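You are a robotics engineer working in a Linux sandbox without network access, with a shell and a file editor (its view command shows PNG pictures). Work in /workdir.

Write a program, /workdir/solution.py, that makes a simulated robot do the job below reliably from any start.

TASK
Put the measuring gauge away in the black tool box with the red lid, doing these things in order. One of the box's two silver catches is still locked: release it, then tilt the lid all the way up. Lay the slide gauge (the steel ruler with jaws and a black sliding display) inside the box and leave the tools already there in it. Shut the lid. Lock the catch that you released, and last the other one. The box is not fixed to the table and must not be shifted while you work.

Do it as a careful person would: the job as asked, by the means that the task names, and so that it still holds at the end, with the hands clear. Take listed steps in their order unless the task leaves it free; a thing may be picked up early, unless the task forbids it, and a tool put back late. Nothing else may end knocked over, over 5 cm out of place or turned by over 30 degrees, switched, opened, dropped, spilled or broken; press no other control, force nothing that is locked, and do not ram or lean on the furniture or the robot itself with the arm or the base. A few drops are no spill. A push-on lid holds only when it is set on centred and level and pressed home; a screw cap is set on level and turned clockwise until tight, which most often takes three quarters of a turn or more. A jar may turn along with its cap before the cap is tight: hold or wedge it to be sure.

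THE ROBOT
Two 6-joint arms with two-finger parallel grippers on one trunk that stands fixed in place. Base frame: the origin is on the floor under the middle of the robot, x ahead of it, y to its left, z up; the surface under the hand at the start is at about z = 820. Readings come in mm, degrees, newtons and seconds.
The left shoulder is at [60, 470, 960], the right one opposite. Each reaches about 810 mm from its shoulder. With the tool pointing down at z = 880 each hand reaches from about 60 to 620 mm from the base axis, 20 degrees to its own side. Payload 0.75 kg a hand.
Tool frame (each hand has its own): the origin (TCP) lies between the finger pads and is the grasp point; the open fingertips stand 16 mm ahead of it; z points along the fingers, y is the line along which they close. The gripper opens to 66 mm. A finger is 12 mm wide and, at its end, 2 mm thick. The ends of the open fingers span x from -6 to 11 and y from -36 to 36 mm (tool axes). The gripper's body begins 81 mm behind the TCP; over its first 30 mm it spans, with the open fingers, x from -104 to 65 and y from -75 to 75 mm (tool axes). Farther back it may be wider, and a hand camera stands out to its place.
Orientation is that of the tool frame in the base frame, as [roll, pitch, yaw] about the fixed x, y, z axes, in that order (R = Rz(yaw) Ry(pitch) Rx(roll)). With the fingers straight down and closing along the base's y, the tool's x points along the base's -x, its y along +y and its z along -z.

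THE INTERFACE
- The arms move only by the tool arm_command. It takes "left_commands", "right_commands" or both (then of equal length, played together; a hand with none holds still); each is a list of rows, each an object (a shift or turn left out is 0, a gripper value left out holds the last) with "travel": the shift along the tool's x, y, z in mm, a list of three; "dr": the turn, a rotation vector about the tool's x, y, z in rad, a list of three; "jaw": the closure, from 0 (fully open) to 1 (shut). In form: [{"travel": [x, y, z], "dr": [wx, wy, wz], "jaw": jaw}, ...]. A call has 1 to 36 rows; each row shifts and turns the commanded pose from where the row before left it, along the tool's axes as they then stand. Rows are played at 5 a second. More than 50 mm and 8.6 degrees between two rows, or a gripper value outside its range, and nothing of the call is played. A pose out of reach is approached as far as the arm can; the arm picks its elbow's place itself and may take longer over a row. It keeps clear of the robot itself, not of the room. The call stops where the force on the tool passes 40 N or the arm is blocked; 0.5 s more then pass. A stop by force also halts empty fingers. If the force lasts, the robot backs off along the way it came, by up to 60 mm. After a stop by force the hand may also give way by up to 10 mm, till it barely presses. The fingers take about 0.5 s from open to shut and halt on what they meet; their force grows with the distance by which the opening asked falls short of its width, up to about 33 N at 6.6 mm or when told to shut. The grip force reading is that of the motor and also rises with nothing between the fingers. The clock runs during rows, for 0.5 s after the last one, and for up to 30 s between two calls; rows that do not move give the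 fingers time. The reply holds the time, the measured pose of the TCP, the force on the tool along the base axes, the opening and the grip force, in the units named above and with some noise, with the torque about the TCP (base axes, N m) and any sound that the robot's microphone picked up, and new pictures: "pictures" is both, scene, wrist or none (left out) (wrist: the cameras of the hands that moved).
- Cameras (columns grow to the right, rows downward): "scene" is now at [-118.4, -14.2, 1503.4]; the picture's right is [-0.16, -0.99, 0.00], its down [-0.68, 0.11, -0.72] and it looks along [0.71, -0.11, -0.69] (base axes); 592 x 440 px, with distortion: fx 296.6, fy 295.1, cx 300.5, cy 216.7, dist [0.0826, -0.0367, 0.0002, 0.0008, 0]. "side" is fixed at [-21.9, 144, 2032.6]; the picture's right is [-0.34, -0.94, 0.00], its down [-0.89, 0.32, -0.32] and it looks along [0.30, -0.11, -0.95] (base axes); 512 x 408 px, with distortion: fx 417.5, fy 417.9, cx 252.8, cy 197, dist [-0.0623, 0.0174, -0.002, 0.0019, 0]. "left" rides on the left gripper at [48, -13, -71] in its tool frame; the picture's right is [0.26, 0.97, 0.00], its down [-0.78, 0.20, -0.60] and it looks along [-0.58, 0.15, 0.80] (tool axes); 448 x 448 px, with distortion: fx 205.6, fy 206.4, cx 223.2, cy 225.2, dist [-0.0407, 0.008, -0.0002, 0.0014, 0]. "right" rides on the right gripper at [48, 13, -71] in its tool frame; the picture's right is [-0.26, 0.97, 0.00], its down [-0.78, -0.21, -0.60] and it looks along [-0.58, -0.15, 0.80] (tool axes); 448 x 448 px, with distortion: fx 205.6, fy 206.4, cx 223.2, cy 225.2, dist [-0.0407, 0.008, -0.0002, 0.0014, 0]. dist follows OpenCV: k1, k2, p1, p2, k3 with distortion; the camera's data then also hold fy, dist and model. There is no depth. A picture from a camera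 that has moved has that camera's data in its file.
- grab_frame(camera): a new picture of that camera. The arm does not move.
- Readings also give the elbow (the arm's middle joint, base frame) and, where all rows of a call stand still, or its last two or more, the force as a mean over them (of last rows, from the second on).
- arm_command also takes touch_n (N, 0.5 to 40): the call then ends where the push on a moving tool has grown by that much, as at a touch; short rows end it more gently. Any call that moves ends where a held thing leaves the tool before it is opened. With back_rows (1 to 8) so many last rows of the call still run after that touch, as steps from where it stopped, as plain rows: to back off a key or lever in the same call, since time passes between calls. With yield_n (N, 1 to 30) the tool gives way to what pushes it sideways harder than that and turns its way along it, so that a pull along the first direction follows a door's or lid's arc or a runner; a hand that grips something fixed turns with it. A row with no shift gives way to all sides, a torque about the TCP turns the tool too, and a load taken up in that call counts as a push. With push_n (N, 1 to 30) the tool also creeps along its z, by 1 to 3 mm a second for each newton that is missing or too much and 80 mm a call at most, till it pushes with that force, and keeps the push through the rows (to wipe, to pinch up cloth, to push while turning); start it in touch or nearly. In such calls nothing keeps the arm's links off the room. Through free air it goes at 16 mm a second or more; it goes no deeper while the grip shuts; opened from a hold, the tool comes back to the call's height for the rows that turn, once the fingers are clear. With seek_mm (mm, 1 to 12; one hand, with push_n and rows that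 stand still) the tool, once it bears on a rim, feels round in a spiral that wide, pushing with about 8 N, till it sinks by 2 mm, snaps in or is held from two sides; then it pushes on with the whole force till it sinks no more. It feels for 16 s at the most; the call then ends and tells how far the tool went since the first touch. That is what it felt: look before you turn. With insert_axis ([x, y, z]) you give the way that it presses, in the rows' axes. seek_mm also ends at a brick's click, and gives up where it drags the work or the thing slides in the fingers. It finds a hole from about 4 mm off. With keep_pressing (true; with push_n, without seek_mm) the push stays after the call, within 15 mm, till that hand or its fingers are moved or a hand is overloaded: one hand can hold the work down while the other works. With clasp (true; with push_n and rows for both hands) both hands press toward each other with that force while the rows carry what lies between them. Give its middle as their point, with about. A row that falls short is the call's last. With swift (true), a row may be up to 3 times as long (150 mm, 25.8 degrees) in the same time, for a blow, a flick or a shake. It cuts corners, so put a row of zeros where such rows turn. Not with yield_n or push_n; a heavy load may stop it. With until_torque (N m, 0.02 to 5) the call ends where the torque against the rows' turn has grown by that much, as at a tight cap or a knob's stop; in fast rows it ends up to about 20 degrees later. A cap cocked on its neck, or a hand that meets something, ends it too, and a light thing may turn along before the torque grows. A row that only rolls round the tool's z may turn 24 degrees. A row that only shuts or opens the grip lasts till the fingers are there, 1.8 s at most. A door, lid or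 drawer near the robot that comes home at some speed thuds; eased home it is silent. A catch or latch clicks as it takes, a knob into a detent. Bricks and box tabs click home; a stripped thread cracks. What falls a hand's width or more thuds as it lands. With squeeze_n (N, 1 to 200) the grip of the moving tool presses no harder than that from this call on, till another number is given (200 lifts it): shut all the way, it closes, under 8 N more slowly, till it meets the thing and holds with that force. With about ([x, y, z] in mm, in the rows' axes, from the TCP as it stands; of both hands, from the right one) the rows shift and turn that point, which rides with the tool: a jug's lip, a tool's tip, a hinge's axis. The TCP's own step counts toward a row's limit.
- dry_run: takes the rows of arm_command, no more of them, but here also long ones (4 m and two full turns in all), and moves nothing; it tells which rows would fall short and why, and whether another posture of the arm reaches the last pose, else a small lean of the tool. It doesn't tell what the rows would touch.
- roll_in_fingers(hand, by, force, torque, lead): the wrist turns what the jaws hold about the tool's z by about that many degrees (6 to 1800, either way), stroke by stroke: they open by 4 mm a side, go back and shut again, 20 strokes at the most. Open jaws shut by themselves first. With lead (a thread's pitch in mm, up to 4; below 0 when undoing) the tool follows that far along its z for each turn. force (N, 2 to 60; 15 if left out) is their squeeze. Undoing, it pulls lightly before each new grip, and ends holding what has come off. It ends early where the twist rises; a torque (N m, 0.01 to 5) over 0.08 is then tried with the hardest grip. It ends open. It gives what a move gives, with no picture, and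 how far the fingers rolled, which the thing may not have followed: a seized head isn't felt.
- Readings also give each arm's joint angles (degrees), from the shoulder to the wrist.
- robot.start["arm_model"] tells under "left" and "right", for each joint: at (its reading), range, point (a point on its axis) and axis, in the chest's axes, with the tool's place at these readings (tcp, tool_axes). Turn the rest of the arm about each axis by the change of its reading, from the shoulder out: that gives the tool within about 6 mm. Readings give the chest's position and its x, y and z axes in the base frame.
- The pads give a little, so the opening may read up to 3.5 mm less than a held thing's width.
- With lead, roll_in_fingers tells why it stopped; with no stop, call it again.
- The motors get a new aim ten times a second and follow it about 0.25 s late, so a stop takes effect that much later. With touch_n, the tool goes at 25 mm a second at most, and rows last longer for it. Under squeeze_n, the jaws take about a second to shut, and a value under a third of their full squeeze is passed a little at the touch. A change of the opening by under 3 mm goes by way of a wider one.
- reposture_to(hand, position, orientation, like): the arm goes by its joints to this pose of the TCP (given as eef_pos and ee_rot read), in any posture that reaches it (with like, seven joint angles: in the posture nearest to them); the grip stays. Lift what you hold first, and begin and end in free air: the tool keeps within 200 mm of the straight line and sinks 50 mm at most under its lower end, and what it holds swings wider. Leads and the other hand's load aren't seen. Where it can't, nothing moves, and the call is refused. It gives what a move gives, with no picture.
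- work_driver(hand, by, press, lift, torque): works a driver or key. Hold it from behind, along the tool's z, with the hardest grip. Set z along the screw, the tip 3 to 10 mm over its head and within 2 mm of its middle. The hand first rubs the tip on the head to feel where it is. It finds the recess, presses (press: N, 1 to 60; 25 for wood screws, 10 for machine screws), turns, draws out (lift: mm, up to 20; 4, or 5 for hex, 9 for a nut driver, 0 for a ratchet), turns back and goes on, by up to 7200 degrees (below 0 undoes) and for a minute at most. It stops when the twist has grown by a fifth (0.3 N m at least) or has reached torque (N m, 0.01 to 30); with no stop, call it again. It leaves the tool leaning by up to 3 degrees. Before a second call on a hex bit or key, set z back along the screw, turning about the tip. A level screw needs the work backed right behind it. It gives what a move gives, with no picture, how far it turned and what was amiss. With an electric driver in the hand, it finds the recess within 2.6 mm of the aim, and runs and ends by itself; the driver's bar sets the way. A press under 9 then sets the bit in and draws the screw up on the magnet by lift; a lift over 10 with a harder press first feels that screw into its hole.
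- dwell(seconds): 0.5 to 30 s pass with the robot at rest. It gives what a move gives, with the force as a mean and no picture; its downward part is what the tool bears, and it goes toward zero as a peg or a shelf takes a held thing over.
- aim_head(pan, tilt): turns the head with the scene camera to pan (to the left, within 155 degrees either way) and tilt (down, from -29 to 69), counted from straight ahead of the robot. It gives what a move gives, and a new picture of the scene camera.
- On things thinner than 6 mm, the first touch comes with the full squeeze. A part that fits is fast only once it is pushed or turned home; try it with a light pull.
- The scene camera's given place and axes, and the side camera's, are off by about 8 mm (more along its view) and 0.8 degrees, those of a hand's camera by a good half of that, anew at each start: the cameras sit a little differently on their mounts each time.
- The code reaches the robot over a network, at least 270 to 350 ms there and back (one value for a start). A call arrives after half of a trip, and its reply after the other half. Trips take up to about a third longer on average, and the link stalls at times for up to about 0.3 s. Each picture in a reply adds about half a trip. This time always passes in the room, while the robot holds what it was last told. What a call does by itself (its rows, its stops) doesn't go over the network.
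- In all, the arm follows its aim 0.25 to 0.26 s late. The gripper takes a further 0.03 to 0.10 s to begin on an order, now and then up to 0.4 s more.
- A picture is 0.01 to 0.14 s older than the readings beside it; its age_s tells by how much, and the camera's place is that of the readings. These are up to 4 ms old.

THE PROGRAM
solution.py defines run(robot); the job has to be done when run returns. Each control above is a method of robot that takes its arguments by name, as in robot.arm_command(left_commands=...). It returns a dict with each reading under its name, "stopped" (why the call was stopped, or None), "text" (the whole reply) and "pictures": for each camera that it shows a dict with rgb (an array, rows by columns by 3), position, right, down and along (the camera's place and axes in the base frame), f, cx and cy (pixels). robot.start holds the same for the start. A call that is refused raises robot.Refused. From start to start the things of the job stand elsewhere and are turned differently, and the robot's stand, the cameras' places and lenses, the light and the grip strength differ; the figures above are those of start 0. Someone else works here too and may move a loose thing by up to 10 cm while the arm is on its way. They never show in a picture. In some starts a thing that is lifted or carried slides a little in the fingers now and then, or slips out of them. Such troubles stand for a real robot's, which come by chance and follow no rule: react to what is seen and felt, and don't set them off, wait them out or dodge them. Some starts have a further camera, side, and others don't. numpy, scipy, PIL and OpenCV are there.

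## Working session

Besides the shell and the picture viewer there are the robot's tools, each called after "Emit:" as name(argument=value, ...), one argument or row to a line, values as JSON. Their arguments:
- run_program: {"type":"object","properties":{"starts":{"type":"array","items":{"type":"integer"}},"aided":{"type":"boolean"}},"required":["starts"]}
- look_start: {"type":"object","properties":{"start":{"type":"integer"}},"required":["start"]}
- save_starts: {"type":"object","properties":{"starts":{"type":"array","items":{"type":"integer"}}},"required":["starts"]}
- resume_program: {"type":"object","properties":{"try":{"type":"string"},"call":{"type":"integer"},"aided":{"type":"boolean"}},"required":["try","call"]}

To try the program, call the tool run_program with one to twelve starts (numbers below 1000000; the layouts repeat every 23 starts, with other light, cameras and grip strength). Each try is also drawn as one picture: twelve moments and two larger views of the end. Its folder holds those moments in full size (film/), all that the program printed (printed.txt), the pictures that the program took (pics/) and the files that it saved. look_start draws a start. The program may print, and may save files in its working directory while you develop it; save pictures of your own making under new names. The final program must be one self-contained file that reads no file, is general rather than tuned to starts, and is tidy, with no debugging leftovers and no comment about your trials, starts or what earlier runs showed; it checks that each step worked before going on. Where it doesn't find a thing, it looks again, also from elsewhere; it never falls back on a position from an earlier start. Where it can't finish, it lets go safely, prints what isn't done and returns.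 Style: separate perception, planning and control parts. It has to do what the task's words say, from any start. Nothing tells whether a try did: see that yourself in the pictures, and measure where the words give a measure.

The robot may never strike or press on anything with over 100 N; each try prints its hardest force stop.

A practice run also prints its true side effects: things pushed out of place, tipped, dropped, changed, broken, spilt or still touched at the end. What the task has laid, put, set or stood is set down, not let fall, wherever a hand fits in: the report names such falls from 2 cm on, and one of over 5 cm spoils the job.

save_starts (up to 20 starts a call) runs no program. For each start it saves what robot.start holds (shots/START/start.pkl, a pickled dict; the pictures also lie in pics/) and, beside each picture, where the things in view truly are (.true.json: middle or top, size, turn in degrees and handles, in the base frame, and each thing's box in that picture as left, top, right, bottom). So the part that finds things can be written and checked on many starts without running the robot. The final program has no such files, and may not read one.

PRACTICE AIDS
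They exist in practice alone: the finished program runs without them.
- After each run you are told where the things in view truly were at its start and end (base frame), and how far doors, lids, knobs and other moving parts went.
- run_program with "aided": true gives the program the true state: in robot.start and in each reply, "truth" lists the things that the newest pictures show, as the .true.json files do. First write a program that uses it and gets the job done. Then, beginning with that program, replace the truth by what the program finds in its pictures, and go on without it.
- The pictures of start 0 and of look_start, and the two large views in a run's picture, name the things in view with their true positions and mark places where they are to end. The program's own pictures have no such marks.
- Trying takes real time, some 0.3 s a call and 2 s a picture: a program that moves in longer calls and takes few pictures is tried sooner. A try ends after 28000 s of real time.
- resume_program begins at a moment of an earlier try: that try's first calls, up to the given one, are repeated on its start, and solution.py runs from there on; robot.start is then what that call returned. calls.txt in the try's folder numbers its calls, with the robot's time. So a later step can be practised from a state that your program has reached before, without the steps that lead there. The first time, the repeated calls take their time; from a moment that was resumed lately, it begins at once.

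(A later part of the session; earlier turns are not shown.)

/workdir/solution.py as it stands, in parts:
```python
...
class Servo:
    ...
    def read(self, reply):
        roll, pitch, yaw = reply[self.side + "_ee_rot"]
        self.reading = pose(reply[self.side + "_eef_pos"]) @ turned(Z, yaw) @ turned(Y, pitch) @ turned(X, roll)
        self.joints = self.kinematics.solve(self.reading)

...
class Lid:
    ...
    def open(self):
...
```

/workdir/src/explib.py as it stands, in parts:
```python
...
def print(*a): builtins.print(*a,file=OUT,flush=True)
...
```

Emit:
run_program(
  starts=[4614,4615,4616,4617,4618,4619,4620,4621,4622,4623,4624,4630],
)

```text
start 4614: the program ran to its end; ended at 405 s after 152 calls; force stops 0; side effects: none; picture: runs/022_start4614/film.png
truly, at the start (base frame, mm): left catch middle [309.0, 130.0, 938.0], turned to 0.1 degrees (shut 0.0, open 70.0); tool box lid middle [421.0, 20.0, 978.0], turned to -0.0 degrees (shut 0.0, open 105.0); slide gauge middle [412.0, -352.0, 826.0], turned -29.0 degrees; right catch middle [295.0, -90.0, 912.0], turned to 70.0 degrees (shut 0.0, open 70.0); spray bottle trigger middle [630.0, -519.0, 1000.0], turned to -0.0 degrees (shut 0.0, open 20.0); sliding jaw middle [366.0, -307.0, 828.0], slid to 0.0 (shut 0.0, open 125.0); spray bottle middle [620.0, -490.0, 932.0], turned 110.0 degrees; folded tyre middle [598.0, 598.0, 857.0], turned -91.0 degrees
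truly, at the end (base frame, mm): left catch middle [309.0, 130.0, 938.0], turned to 0.1 degrees (shut 0.0, open 70.0); tool box lid middle [421.0, 20.0, 978.0], turned to -0.0 degrees (shut 0.0, open 105.0); slide gauge middle [448.0, 53.0, 830.0], turned 86.0 degrees; right catch middle [309.0, -90.0, 938.0], turned to 0.1 degrees (shut 0.0, open 70.0); spray bottle trigger middle [630.0, -519.0, 1000.0], turned to -0.0 degrees (shut 0.0, open 20.0); spray bottle middle [620.0, -490.0, 932.0], turned 110.0 degrees; folded tyre middle [598.0, 598.0, 857.0], turned -91.0 degrees
truly, parts that move: left catch turns from 0 (shut) to 70 (open) degrees: 0.1 at the start, 0.1 to 70 on the way, 0.1 at the end; tool box lid turns from 0 (shut) to 105 (open) degrees: -0 at the start, -0 to 105 on the way, -0 at the end; right catch turns from 0 (shut) to 70 (open) degrees: 70 at the start, 0.1 to 70 on the way, 0.1 at the end; spray bottle trigger turns from 0 (shut) to 20 (open) degrees: -0 at the start, -0 to -0 on the way, -0 at the end; sliding jaw slides from 0 (shut) to 125 (open) mm: 0 at the start, 0 to 0 on the way, 0 at the end; red rebound knob turns from 0 (shut) to 180 (open) degrees: 0 at the start, 0 to 0 on the way, 0 at the end

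start 4615: the program ran to its end; ended at 440 s after 178 calls; force stops 0; side effects: none; picture: runs/022_start4615/film.png
truly, at the start (base frame, mm): left catch middle [346.0, 288.0, 938.0], turned to 0.1 degrees (shut 0.0, open 70.0); tool box lid middle [458.0, 178.0, 978.0], turned to -0.0 degrees (shut 0.0, open 105.0); slide gauge middle [327.0, -321.0, 826.0], turned -140.0 degrees; right catch middle [332.0, 68.0, 912.0], turned to 70.0 degrees (shut 0.0, open 70.0); spray bottle trigger middle [630.0, -519.0, 1000.0], turned to -0.0 degrees (shut 0.0, open 20.0); sliding jaw middle [385.0, -295.0, 828.0], slid to 0.0 (shut 0.0, open 125.0); spray bottle middle [620.0, -490.0, 932.0], turned 110.0 degrees; folded tyre middle [598.0, 598.0, 857.0], turned -91.0 degrees; tool box middle [459.0, 178.0, 882.0], turned -90.0 degrees
truly, at the end (base frame, mm): left catch middle [347.0, 288.0, 938.0], turned to 0.1 degrees (shut 0.0, open 70.0); tool box lid middle [458.0, 178.0, 978.0], turned to -0.0 degrees (shut 0.0, open 105.0); slide gauge middle [483.0, 206.0, 830.0], turned 83.0 degrees; right catch middle [346.0, 68.0, 938.0], turned to 0.1 degrees (shut 0.0, open 70.0); spray bottle trigger middle [630.0, -519.0, 1000.0], turned to -0.0 degrees (shut 0.0, open 20.0); spray bottle middle [620.0, -490.0, 932.0], turned 110.0 degrees
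truly, parts that move: left catch turns from 0 (shut) to 70 (open) degrees: 0.1 at the start, 0.1 to 70 on the way, 0.1 at the end; tool box lid turns from 0 (shut) to 105 (open) degrees: -0 at the start, -0 to 105 on the way, -0 at the end; right catch turns from 0 (shut) to 70 (open) degrees: 70 at the start, 0.1 to 70 on the way, 0.1 at the end; spray bottle trigger turns from 0 (shut) to 20 (open) degrees: -0 at the start, -0 to -0 on the way, -0 at the end; sliding jaw slides from 0 (shut) to 125 (open) mm: 0 at the start, 0 to 0 on the way, 0 at the end; red rebound knob turns from 0 (shut) to 180 (open) degrees: 0 at the start, 0 to 0 on the way, 0 at the end

start 4616: the program ran to its end; ended at 382 s after 150 calls; force stops 0; side effects: none; picture: runs/022_start4616/film.png
truly, at the start (base frame, mm): left catch middle [344.0, 80.0, 938.0], turned to 0.1 degrees (shut 0.0, open 70.0); tool box lid middle [456.0, -30.0, 978.0], turned to -0.0 degrees (shut 0.0, open 105.0); slide gauge middle [514.0, -398.0, 826.0], turned 21.0 degrees; right catch middle [330.0, -140.0, 912.0], turned to 70.0 degrees (shut 0.0, open 70.0); sliding jaw middle [451.0, -404.0, 828.0], slid to 0.0 (shut 0.0, open 125.0); spray bottle trigger middle [680.0, -569.0, 1000.0], turned to -0.0 degrees (shut 0.0, open 20.0)
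truly, at the end (base frame, mm): left catch middle [344.0, 80.0, 938.0], turned to 0.1 degrees (shut 0.0, open 70.0); tool box lid middle [456.0, -30.0, 978.0], turned to -0.0 degrees (shut 0.0, open 105.0); slide gauge middle [486.0, 25.0, 830.0], turned 82.0 degrees; right catch middle [344.0, -140.0, 938.0], turned to 0.1 degrees (shut 0.0, open 70.0); spray bottle trigger middle [680.0, -569.0, 1000.0], turned to -0.0 degrees (shut 0.0, open 20.0)
truly, parts that move: left catch turns from 0 (shut) to 70 (open) degrees: 0.1 at the start, 0.1 to 70 on the way, 0.1 at the end; tool box lid turns from 0 (shut) to 105 (open) degrees: -0 at the start, -0 to 105 on the way, -0 at the end; right catch turns from 0 (shut) to 70 (open) degrees: 70 at the start, 0.1 to 70 on the way, 0.1 at the end; sliding jaw slides from 0 (shut) to 125 (open) mm: 0 at the start, 0 to 0 on the way, 0 at the end; spray bottle trigger turns from 0 (shut) to 20 (open) degrees: -0 at the start, -0 to -0 on the way, -0 at the end; red rebound knob turns from 0 (shut) to 180 (open) degrees: 0 at the start, 0 to 0 on the way, 0 at the end

start 4617: the program ran to its end; ended at 477 s after 175 calls; force stops 0; side effects: none; picture: runs/022_start4617/film.png
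truly, at the start (base frame, mm): left catch middle [346.0, 167.0, 938.0], turned to 0.1 degrees (shut 0.0, open 70.0); tool box lid middle [458.0, 57.0, 978.0], turned to -0.0 degrees (shut 0.0, open 105.0); slide gauge middle [474.0, -266.0, 826.0], turned -38.0 degrees; right catch middle [332.0, -53.0, 912.0], turned to 70.0 degrees (shut 0.0, open 70.0); spray bottle trigger middle [630.0, -519.0, 1000.0], turned to -0.0 degrees (shut 0.0, open 20.0); spray bottle middle [620.0, -490.0, 932.0], turned 110.0 degrees; folded tyre middle [598.0, 598.0, 857.0], turned -91.0 degrees; sliding jaw middle [437.0, -215.0, 828.0], slid to 0.0 (shut 0.0, open 125.0)
truly, at the end (base frame, mm): left catch middle [346.0, 167.0, 938.0], turned to 0.1 degrees (shut 0.0, open 70.0); tool box lid middle [458.0, 57.0, 978.0], turned to -0.0 degrees (shut 0.0, open 105.0); slide gauge middle [485.0, 94.0, 830.0], turned 77.0 degrees; right catch middle [346.0, -53.0, 938.0], turned to 0.1 degrees (shut 0.0, open 70.0); spray bottle trigger middle [630.0, -519.0, 1000.0], turned to -0.0 degrees (shut 0.0, open 20.0); spray bottle middle [620.0, -490.0, 932.0], turned 110.0 degrees; folded tyre middle [598.0, 598.0, 857.0], turned -91.0 degrees
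truly, parts that move: left catch turns from 0 (shut) to 70 (open) degrees: 0.1 at the start, 0.1 to 70 on the way, 0.1 at the end; tool box lid turns from 0 (shut) to 105 (open) degrees: -0 at the start, -0 to 105 on the way, -0 at the end; right catch turns from 0 (shut) to 70 (open) degrees: 70 at the start, 0.1 to 70 on the way, 0.1 at the end; spray bottle trigger turns from 0 (shut) to 20 (open) degrees: -0 at the start, -0 to -0 on the way, -0 at the end; sliding jaw slides from 0 (shut) to 125 (open) mm: 0 at the start, 0 to 0 on the way, 0 at the end; red rebound knob turns from 0 (shut) to 180 (open) degrees: 0 at the start, 0 to 0 on the way, 0 at the end

start 4618: the program ran to its end; ended at 422 s after 157 calls; force stops 0; side effects: none; picture: runs/022_start4618/film.png
truly, at the start (base frame, mm): left catch middle [346.0, 112.0, 938.0], turned to 0.1 degrees (shut 0.0, open 70.0); tool box lid middle [458.0, 2.0, 978.0], turned to -0.0 degrees (shut 0.0, open 105.0); slide gauge middle [396.0, -363.0, 826.0], turned -13.0 degrees; right catch middle [332.0, -108.0, 912.0], turned to 70.0 degrees (shut 0.0, open 70.0); sliding jaw middle [341.0, -332.0, 828.0], slid to 0.0 (shut 0.0, open 125.0); spray bottle trigger middle [630.0, -569.0, 1000.0], turned to -0.0 degrees (shut 0.0, open 20.0); spray bottle middle [620.0, -540.0, 932.0], turned 110.0 degrees; folded tyre middle [598.0, 548.0, 857.0], turned -91.0 degrees
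truly, at the end (base frame, mm): left catch middle [346.0, 112.0, 938.0], turned to 0.1 degrees (shut 0.0, open 70.0); tool box lid middle [457.0, 2.0, 978.0], turned to -0.0 degrees (shut 0.0, open 105.0); slide gauge middle [458.0, 24.0, 830.0], turned 107.0 degrees; right catch middle [346.0, -108.0, 938.0], turned to 0.1 degrees (shut 0.0, open 70.0); spray bottle trigger middle [630.0, -569.0, 1000.0], turned to -0.0 degrees (shut 0.0, open 20.0); spray bottle middle [620.0, -540.0, 932.0], turned 110.0 degrees; folded tyre middle [598.0, 548.0, 857.0], turned -91.0 degrees
truly, parts that move: left catch turns from 0 (shut) to 70 (open) degrees: 0.1 at the start, 0.1 to 70 on the way, 0.1 at the end; tool box lid turns from 0 (shut) to 105 (open) degrees: -0 at the start, -0 to 105 on the way, -0 at the end; right catch turns from 0 (shut) to 70 (open) degrees: 70 at the start, 0.1 to 70 on the way, 0.1 at the end; sliding jaw slides from 0 (shut) to 125 (open) mm: 0 at the start, 0 to 4.6 on the way, 4.6 at the end; spray bottle trigger turns from 0 (shut) to 20 (open) degrees: -0 at the start, -0 to -0 on the way, -0 at the end; red rebound knob turns from 0 (shut) to 180 (open) degrees: 0 at the start, 0 to 0 on the way, 0 at the end

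start 4619: the program ran to its end; ended at 402 s after 154 calls; force stops 0; side effects: none; picture: runs/022_start4619/film.png
truly, at the start (base frame, mm): left catch middle [346.0, 107.0, 938.0], turned to 0.1 degrees (shut 0.0, open 70.0); tool box lid middle [458.0, -3.0, 978.0], turned to -0.0 degrees (shut 0.0, open 105.0); slide gauge middle [286.0, -435.0, 826.0], turned -62.0 degrees; right catch middle [332.0, -113.0, 912.0], turned to 70.0 degrees (shut 0.0, open 70.0); sliding jaw middle [273.0, -373.0, 828.0], slid to 0.0 (shut 0.0, open 125.0); folded tyre middle [598.0, 398.0, 857.0], turned -91.0 degrees; spray bottle trigger middle [630.0, -719.0, 1000.0], turned to -0.0 degrees (shut 0.0, open 20.0)
truly, at the end (base frame, mm): left catch middle [346.0, 107.0, 938.0], turned to 0.1 degrees (shut 0.0, open 70.0); tool box lid middle [458.0, -3.0, 978.0], turned to -0.0 degrees (shut 0.0, open 105.0); slide gauge middle [486.0, 53.0, 830.0], turned 86.0 degrees; right catch middle [347.0, -113.0, 938.0], turned to 0.1 degrees (shut 0.0, open 70.0); folded tyre middle [598.0, 398.0, 857.0], turned -91.0 degrees; spray bottle trigger middle [630.0, -719.0, 1000.0], turned to -0.0 degrees (shut 0.0, open 20.0)
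truly, parts that move: left catch turns from 0 (shut) to 70 (open) degrees: 0.1 at the start, 0.1 to 70 on the way, 0.1 at the end; tool box lid turns from 0 (shut) to 105 (open) degrees: -0 at the start, -0 to 105 on the way, -0 at the end; right catch turns from 0 (shut) to 70 (open) degrees: 70 at the start, 0.1 to 70 on the way, 0.1 at the end; sliding jaw slides from 0 (shut) to 125 (open) mm: 0 at the start, 0 to 0 on the way, 0 at the end; spray bottle trigger turns from 0 (shut) to 20 (open) degrees: -0 at the start, -0 to -0 on the way, -0 at the end; red rebound knob turns from 0 (shut) to 180 (open) degrees: 0 at the start, 0 to 0 on the way, 0 at the end

start 4620: the program ran to its end; ended at 411 s after 160 calls; force stops 0; side effects: none; picture: runs/022_start4620/film.png
truly, at the start (base frame, mm): left catch middle [301.0, 130.0, 938.0], turned to 0.1 degrees (shut 0.0, open 70.0); tool box lid middle [413.0, 20.0, 978.0], turned to -0.0 degrees (shut 0.0, open 105.0); slide gauge middle [407.0, -424.0, 826.0], turned -117.0 degrees; right catch middle [287.0, -90.0, 912.0], turned to 70.0 degrees (shut 0.0, open 70.0); sliding jaw middle [450.0, -378.0, 828.0], slid to 0.0 (shut 0.0, open 125.0); spray bottle trigger middle [680.0, -519.0, 1000.0], turned to -0.0 degrees (shut 0.0, open 20.0); spray bottle middle [670.0, -490.0, 932.0], turned 110.0 degrees
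truly, at the end (base frame, mm): left catch middle [302.0, 130.0, 938.0], turned to 0.1 degrees (shut 0.0, open 70.0); tool box lid middle [413.0, 20.0, 978.0], turned to -0.0 degrees (shut 0.0, open 105.0); slide gauge middle [438.0, 56.0, 830.0], turned 86.0 degrees; right catch middle [302.0, -90.0, 938.0], turned to 0.1 degrees (shut 0.0, open 70.0); spray bottle trigger middle [680.0, -519.0, 1000.0], turned to -0.0 degrees (shut 0.0, open 20.0)
truly, parts that move: left catch turns from 0 (shut) to 70 (open) degrees: 0.1 at the start, 0.1 to 70 on the way, 0.1 at the end; tool box lid turns from 0 (shut) to 105 (open) degrees: -0 at the start, -0 to 105 on the way, -0 at the end; right catch turns from 0 (shut) to 70 (open) degrees: 70 at the start, 0.1 to 70 on the way, 0.1 at the end; sliding jaw slides from 0 (shut) to 125 (open) mm: 0 at the start, 0 to 0.1 on the way, 0 at the end; spray bottle trigger turns from 0 (shut) to 20 (open) degrees: -0 at the start, -0 to -0 on the way, -0 at the end; red rebound knob turns from 0 (shut) to 180 (open) degrees: 0 at the start, 0 to 0 on the way, 0 at the end

start 4621: the program ran to its end; ended at 397 s after 153 calls; force stops 0; side effects: none; picture: runs/022_start4621/film.png
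truly, at the start (base frame, mm): left catch middle [314.0, 80.0, 938.0], turned to 0.1 degrees (shut 0.0, open 70.0); tool box lid middle [426.0, -30.0, 978.0], turned to -0.0 degrees (shut 0.0, open 105.0); slide gauge middle [418.0, -402.0, 826.0], turned 17.0 degrees; right catch middle [300.0, -140.0, 912.0], turned to 70.0 degrees (shut 0.0, open 70.0); sliding jaw middle [355.0, -403.0, 828.0], slid to 0.0 (shut 0.0, open 125.0); spray bottle trigger middle [630.0, -569.0, 1000.0], turned to -0.0 degrees (shut 0.0, open 20.0); spray bottle middle [620.0, -540.0, 932.0], turned 110.0 degrees; folded tyre middle [598.0, 548.0, 857.0], turned -91.0 degrees
truly, at the end (base frame, mm): left catch middle [314.0, 80.0, 938.0], turned to 0.1 degrees (shut 0.0, open 70.0); tool box lid middle [426.0, -30.0, 978.0], turned to -0.0 degrees (shut 0.0, open 105.0); slide gauge middle [456.0, 24.0, 830.0], turned 82.0 degrees; right catch middle [314.0, -140.0, 938.0], turned to 0.1 degrees (shut 0.0, open 70.0); spray bottle trigger middle [630.0, -569.0, 1000.0], turned to -0.0 degrees (shut 0.0, open 20.0); spray bottle middle [620.0, -540.0, 932.0], turned 110.0 degrees; folded tyre middle [598.0, 548.0, 857.0], turned -91.0 degrees
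truly, parts that move: left catch turns from 0 (shut) to 70 (open) degrees: 0.1 at the start, 0.1 to 70 on the way, 0.1 at the end; tool box lid turns from 0 (shut) to 105 (open) degrees: -0 at the start, -0 to 105 on the way, -0 at the end; right catch turns from 0 (shut) to 70 (open) degrees: 70 at the start, 0.1 to 70 on the way, 0.1 at the end; sliding jaw slides from 0 (shut) to 125 (open) mm: 0 at the start, 0 to 0 on the way, 0 at the end; spray bottle trigger turns from 0 (shut) to 20 (open) degrees: -0 at the start, -0 to -0 on the way, -0 at the end; red rebound knob turns from 0 (shut) to 180 (open) degrees: 0 at the start, 0 to 0 on the way, 0 at the end

start 4622: the program ran to its end; ended at 409 s after 153 calls; force stops 0; side effects: none; picture: runs/022_start4622/film.png
truly, at the start (base frame, mm): left catch middle [346.0, 99.0, 938.0], turned to 0.1 degrees (shut 0.0, open 70.0); tool box lid middle [458.0, -11.0, 978.0], turned to -0.0 degrees (shut 0.0, open 105.0); slide gauge middle [428.0, -443.0, 826.0], turned -145.0 degrees; right catch middle [332.0, -121.0, 912.0], turned to 70.0 degrees (shut 0.0, open 70.0); spray bottle trigger middle [630.0, -519.0, 1000.0], turned to -0.0 degrees (shut 0.0, open 20.0); sliding jaw middle [488.0, -423.0, 828.0], slid to 0.0 (shut 0.0, open 125.0); spray bottle middle [620.0, -490.0, 932.0], turned 110.0 degrees; folded tyre middle [598.0, 598.0, 857.0], turned -91.0 degrees
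truly, at the end (base frame, mm): left catch middle [346.0, 99.0, 938.0], turned to 0.1 degrees (shut 0.0, open 70.0); tool box lid middle [458.0, -11.0, 978.0], turned to -0.0 degrees (shut 0.0, open 105.0); slide gauge middle [441.0, -4.0, 830.0], turned -97.0 degrees; right catch middle [347.0, -121.0, 938.0], turned to 0.1 degrees (shut 0.0, open 70.0); spray bottle trigger middle [630.0, -519.0, 1000.0], turned to -0.0 degrees (shut 0.0, open 20.0); spray bottle middle [620.0, -490.0, 932.0], turned 110.0 degrees
truly, parts that move: left catch turns from 0 (shut) to 70 (open) degrees: 0.1 at the start, 0.1 to 70 on the way, 0.1 at the end; tool box lid turns from 0 (shut) to 105 (open) degrees: -0 at the start, -0 to 105 on the way, -0 at the end; right catch turns from 0 (shut) to 70 (open) degrees: 70 at the start, 0.1 to 70 on the way, 0.1 at the end; spray bottle trigger turns from 0 (shut) to 20 (open) degrees: -0 at the start, -0 to -0 on the way, -0 at the end; sliding jaw slides from 0 (shut) to 125 (open) mm: 0 at the start, 0 to 0 on the way, -0 at the end; red rebound knob turns from 0 (shut) to 180 (open) degrees: 0 at the start, 0 to 0 on the way, 0 at the end

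start 4623: the program ran to its end; ended at 408 s after 158 calls; force stops 0; side effects: none; picture: runs/022_start4623/film.png
truly, at the start (base frame, mm): left catch middle [276.0, 130.0, 938.0], turned to 0.1 degrees (shut 0.0, open 70.0); tool box lid middle [388.0, 20.0, 978.0], turned to -0.0 degrees (shut 0.0, open 105.0); slide gauge middle [306.0, -325.0, 826.0], turned -143.0 degrees; right catch middle [262.0, -90.0, 912.0], turned to 70.0 degrees (shut 0.0, open 70.0); spray bottle trigger middle [630.0, -519.0, 1000.0], turned to -0.0 degrees (shut 0.0, open 20.0); sliding jaw middle [366.0, -302.0, 828.0], slid to 0.0 (shut 0.0, open 125.0); spray bottle middle [620.0, -490.0, 932.0], turned 110.0 degrees; folded tyre middle [598.0, 598.0, 857.0], turned -91.0 degrees
truly, at the end (base frame, mm): left catch middle [277.0, 130.0, 938.0], turned to 0.1 degrees (shut 0.0, open 70.0); tool box lid middle [388.0, 20.0, 978.0], turned to -0.0 degrees (shut 0.0, open 105.0); slide gauge middle [414.0, 54.0, 830.0], turned 86.0 degrees; right catch middle [276.0, -90.0, 938.0], turned to 0.1 degrees (shut 0.0, open 70.0); spray bottle trigger middle [630.0, -519.0, 1000.0], turned to -0.0 degrees (shut 0.0, open 20.0); spray bottle middle [620.0, -490.0, 932.0], turned 110.0 degrees; folded tyre middle [598.0, 598.0, 857.0], turned -91.0 degrees
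truly, parts that move: left catch turns from 0 (shut) to 70 (open) degrees: 0.1 at the start, 0.1 to 70 on the way, 0.1 at the end; tool box lid turns from 0 (shut) to 105 (open) degrees: -0 at the start, -0 to 105 on the way, -0 at the end; right catch turns from 0 (shut) to 70 (open) degrees: 70 at the start, 0.1 to 70 on the way, 0.1 at the end; spray bottle trigger turns from 0 (shut) to 20 (open) degrees: -0 at the start, -0 to -0 on the way, -0 at the end; sliding jaw slides from 0 (shut) to 125 (open) mm: 0 at the start, 0 to 0 on the way, 0 at the end; red rebound knob turns from 0 (shut) to 180 (open) degrees: 0 at the start, 0 to 0 on the way, 0 at the end

start 4624: the program ran to its end; ended at 409 s after 154 calls; force stops 0; side effects: none; picture: runs/022_start4624/film.png
truly, at the start (base frame, mm): left catch middle [346.0, 203.0, 938.0], turned to 0.1 degrees (shut 0.0, open 70.0); tool box lid middle [458.0, 93.0, 978.0], turned to -0.0 degrees (shut 0.0, open 105.0); slide gauge middle [316.0, -217.0, 826.0], turned 142.0 degrees; right catch middle [332.0, -17.0, 912.0], turned to 70.0 degrees (shut 0.0, open 70.0); spray bottle trigger middle [630.0, -519.0, 1000.0], turned to -0.0 degrees (shut 0.0, open 20.0); sliding jaw middle [353.0, -268.0, 828.0], slid to 0.0 (shut 0.0, open 125.0); spray bottle middle [620.0, -490.0, 932.0], turned 110.0 degrees; folded tyre middle [598.0, 598.0, 857.0], turned -91.0 degrees
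truly, at the end (base frame, mm): left catch middle [347.0, 203.0, 938.0], turned to 0.1 degrees (shut 0.0, open 70.0); tool box lid middle [458.0, 93.0, 978.0], turned to -0.0 degrees (shut 0.0, open 105.0); slide gauge middle [480.0, 108.0, 830.0], turned 86.0 degrees; right catch middle [347.0, -17.0, 938.0], turned to 0.1 degrees (shut 0.0, open 70.0); spray bottle trigger middle [630.0, -519.0, 1000.0], turned to -0.0 degrees (shut 0.0, open 20.0); spray bottle middle [620.0, -490.0, 932.0], turned 110.0 degrees; folded tyre middle [598.0, 598.0, 857.0], turned -91.0 degrees
truly, parts that move: left catch turns from 0 (shut) to 70 (open) degrees: 0.1 at the start, 0.1 to 70 on the way, 0.1 at the end; tool box lid turns from 0 (shut) to 105 (open) degrees: -0 at the start, -0 to 105 on the way, -0 at the end; right catch turns from 0 (shut) to 70 (open) degrees: 70 at the start, 0.1 to 70 on the way, 0.1 at the end; spray bottle trigger turns from 0 (shut) to 20 (open) degrees: -0 at the start, -0 to -0 on the way, -0 at the end; sliding jaw slides from 0 (shut) to 125 (open) mm: 0 at the start, 0 to 0 on the way, 0 at the end; red rebound knob turns from 0 (shut) to 180 (open) degrees: 0 at the start, 0 to 0 on the way, 0 at the end

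start 4630: the program ran to its end; ended at 413 s after 157 calls; force stops 0; side effects: none; picture: runs/022_start4630/film.png
truly, at the start (base frame, mm): left catch middle [346.0, 98.0, 938.0], turned to 0.1 degrees (shut 0.0, open 70.0); tool box lid middle [458.0, -12.0, 978.0], turned to -0.0 degrees (shut 0.0, open 105.0); slide gauge middle [419.0, -398.0, 826.0], turned -164.0 degrees; right catch middle [332.0, -122.0, 912.0], turned to 70.0 degrees (shut 0.0, open 70.0); spray bottle trigger middle [630.0, -519.0, 1000.0], turned to -0.0 degrees (shut 0.0, open 20.0); sliding jaw middle [482.0, -397.0, 828.0], slid to 0.0 (shut 0.0, open 125.0); spray bottle middle [620.0, -490.0, 932.0], turned 110.0 degrees; folded tyre middle [598.0, 598.0, 857.0], turned -91.0 degrees
truly, at the end (base frame, mm): left catch middle [346.0, 98.0, 938.0], turned to 0.1 degrees (shut 0.0, open 70.0); tool box lid middle [458.0, -12.0, 978.0], turned to -0.0 degrees (shut 0.0, open 105.0); slide gauge middle [489.0, 17.0, 830.0], turned 78.0 degrees; right catch middle [346.0, -122.0, 938.0], turned to 0.1 degrees (shut 0.0, open 70.0); spray bottle trigger middle [630.0, -519.0, 1000.0], turned to -0.0 degrees (shut 0.0, open 20.0); spray bottle middle [620.0, -490.0, 932.0], turned 110.0 degrees; folded tyre middle [598.0, 598.0, 857.0], turned -91.0 degrees
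truly, parts that move: left catch turns from 0 (shut) to 70 (open) degrees: 0.1 at the start, 0.1 to 70 on the way, 0.1 at the end; tool box lid turns from 0 (shut) to 105 (open) degrees: -0 at the start, -0 to 105 on the way, -0 at the end; right catch turns from 0 (shut) to 70 (open) degrees: 70 at the start, 0.1 to 70 on the way, 0.1 at the end; spray bottle trigger turns from 0 (shut) to 20 (open) degrees: -0 at the start, -0 to -0 on the way, -0 at the end; sliding jaw slides from 0 (shut) to 125 (open) mm: 0 at the start, 0 to 0 on the way, 0 at the end; red rebound knob turns from 0 (shut) to 180 (open) degrees: 0 at the start, 0 to 0 on the way, 0 at the end
```

```bash
cd /workdir && ls runs/022_start4618/pics | grep png | tr '\n' ' ' | sed 's/.png//g'; echo; sed -n 66,88p runs/022_start4618/calls.txt | awk '{printf "%s:%s ",$1,$2}'; cat > my/f1.py <<'E'
import cv2,glob,sys,numpy as np
F=[f for f in sorted(glob.glob(f'runs/{sys.argv[1]}/pics/*.png'))][int(sys.argv[2]):int(sys.argv[3])]
cv2.imwrite('my/a.png',np.hstack([cv2.putText(cv2.resize((255*(cv2.imread(f)/255.)**.7).astype(np.uint8),(240,240)),f.split('/')[-1][:-4],(4,14),0,.5,(0,255,255)) for f in F]))
E
python3 my/f1.py 022_start4618 18 24
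```

```text
000_left 000_right 000_scene 000_side 003_right 008_left 013_left 026_left 030_left 034_right 037_right 046_left 049_left 069_left 076_scene 077_scene 081_left 086_right 089_right 091_right 097_right 101_right 112_right 116_left 121_left 133_right 135_right 149_right 156_left 173_left 177_right 194_right 
66:183.9 67:185.0 68:186.8 69:188.9 70:190.8 71:193.4 72:194.5 73:203.4 74:208.1 75:209.1 76:213.6 77:216.0 78:217.7 79:219.1 80:221.5 81:223.0 82:227.4 83:229.0 84:230.1 85:236.6 86:243.2 87:244.2 88:252.0 
```

View /workdir/my/a.png

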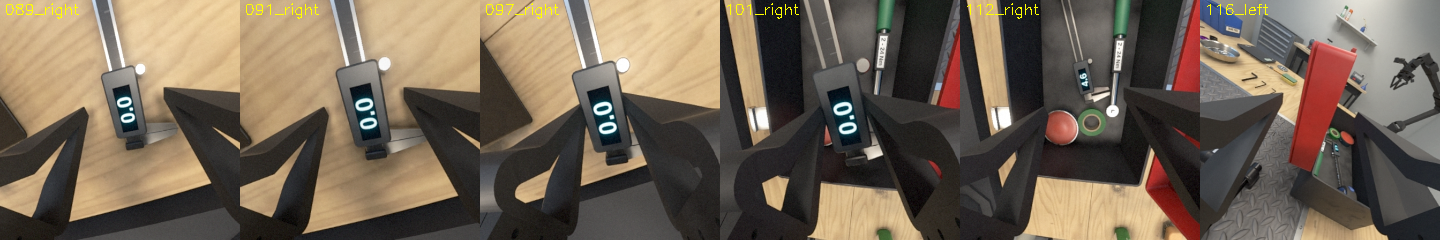

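```bash
cd /workdir && python3 - <<'E'
import cv2,glob,numpy as np
T=[]
for d in sorted(glob.glob('runs/022_*')):
    F=sorted(glob.glob(d+'/pics/*.png'))[4:];print(d[-4:],len(F),''.join(f.split('_')[-1][0] for f in F),repr(open(d+'/printed.txt').read()))
    T.append(cv2.putText(cv2.resize((255*(cv2.imread(F[-10])/255.)**.7).astype(np.uint8),(210,210),interpolation=cv2.INTER_AREA),d[-4:],(4,14),0,.5,(0,255,255)))
cv2.imwrite('my/a.png',np.vstack([np.hstack(T[:6]),np.hstack(T[6:])]))
E
md5sum solution.py
```

```text
4614 28 rllllrrlllsslrrrrrrllrrrllrr ''
4615 34 rlllrllrrrsslrrrrrrllllllrrlllllrr ''
4616 28 rlllrllrrrssrrrrrrrrrlllllrr ''
4617 34 rllllrrlllsslrrrrrrllllllllrrrllrr ''
4618 28 rllllrrlllsslrrrrrrllrrrllrr ''
4619 28 rlllrllrrrssrrrrrrrrrlllllrr ''
4620 28 rllllrrlllsslrrrrrrllrrrllrr ''
4621 28 rllllrrlllssrrrrrrrllrrrllrr ''
4622 28 rllllrrlllssrrrrrrrllrrrllrr ''
4623 28 rllllrrlllsslrrrrrrllrrrllrr ''
4624 28 rlllrllrrrsslrrrrrrrrlllllrr ''
4630 28 rllllrrlllssrrrrrrrllrrrllrr ''
f41c65df080c7150eb70869b2317c899  solution.py
```

View /workdir/my/a.png

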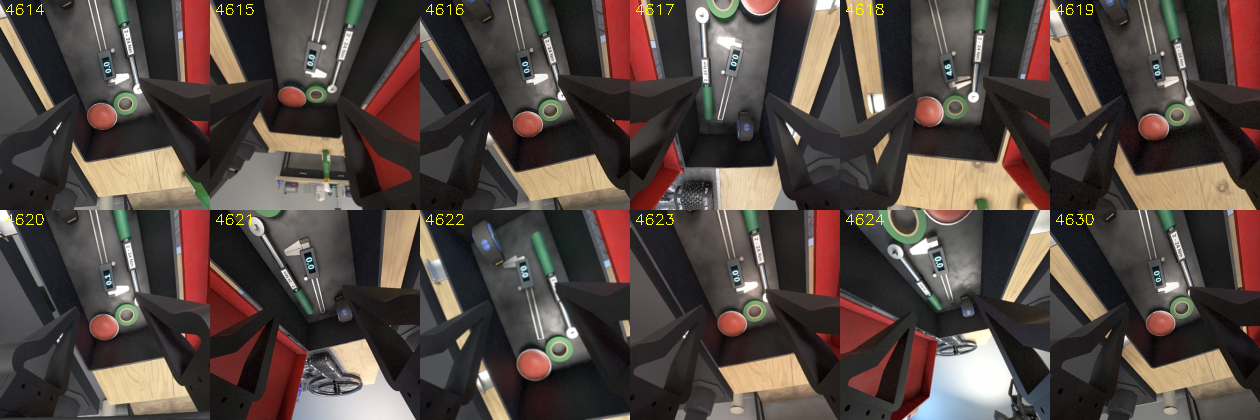

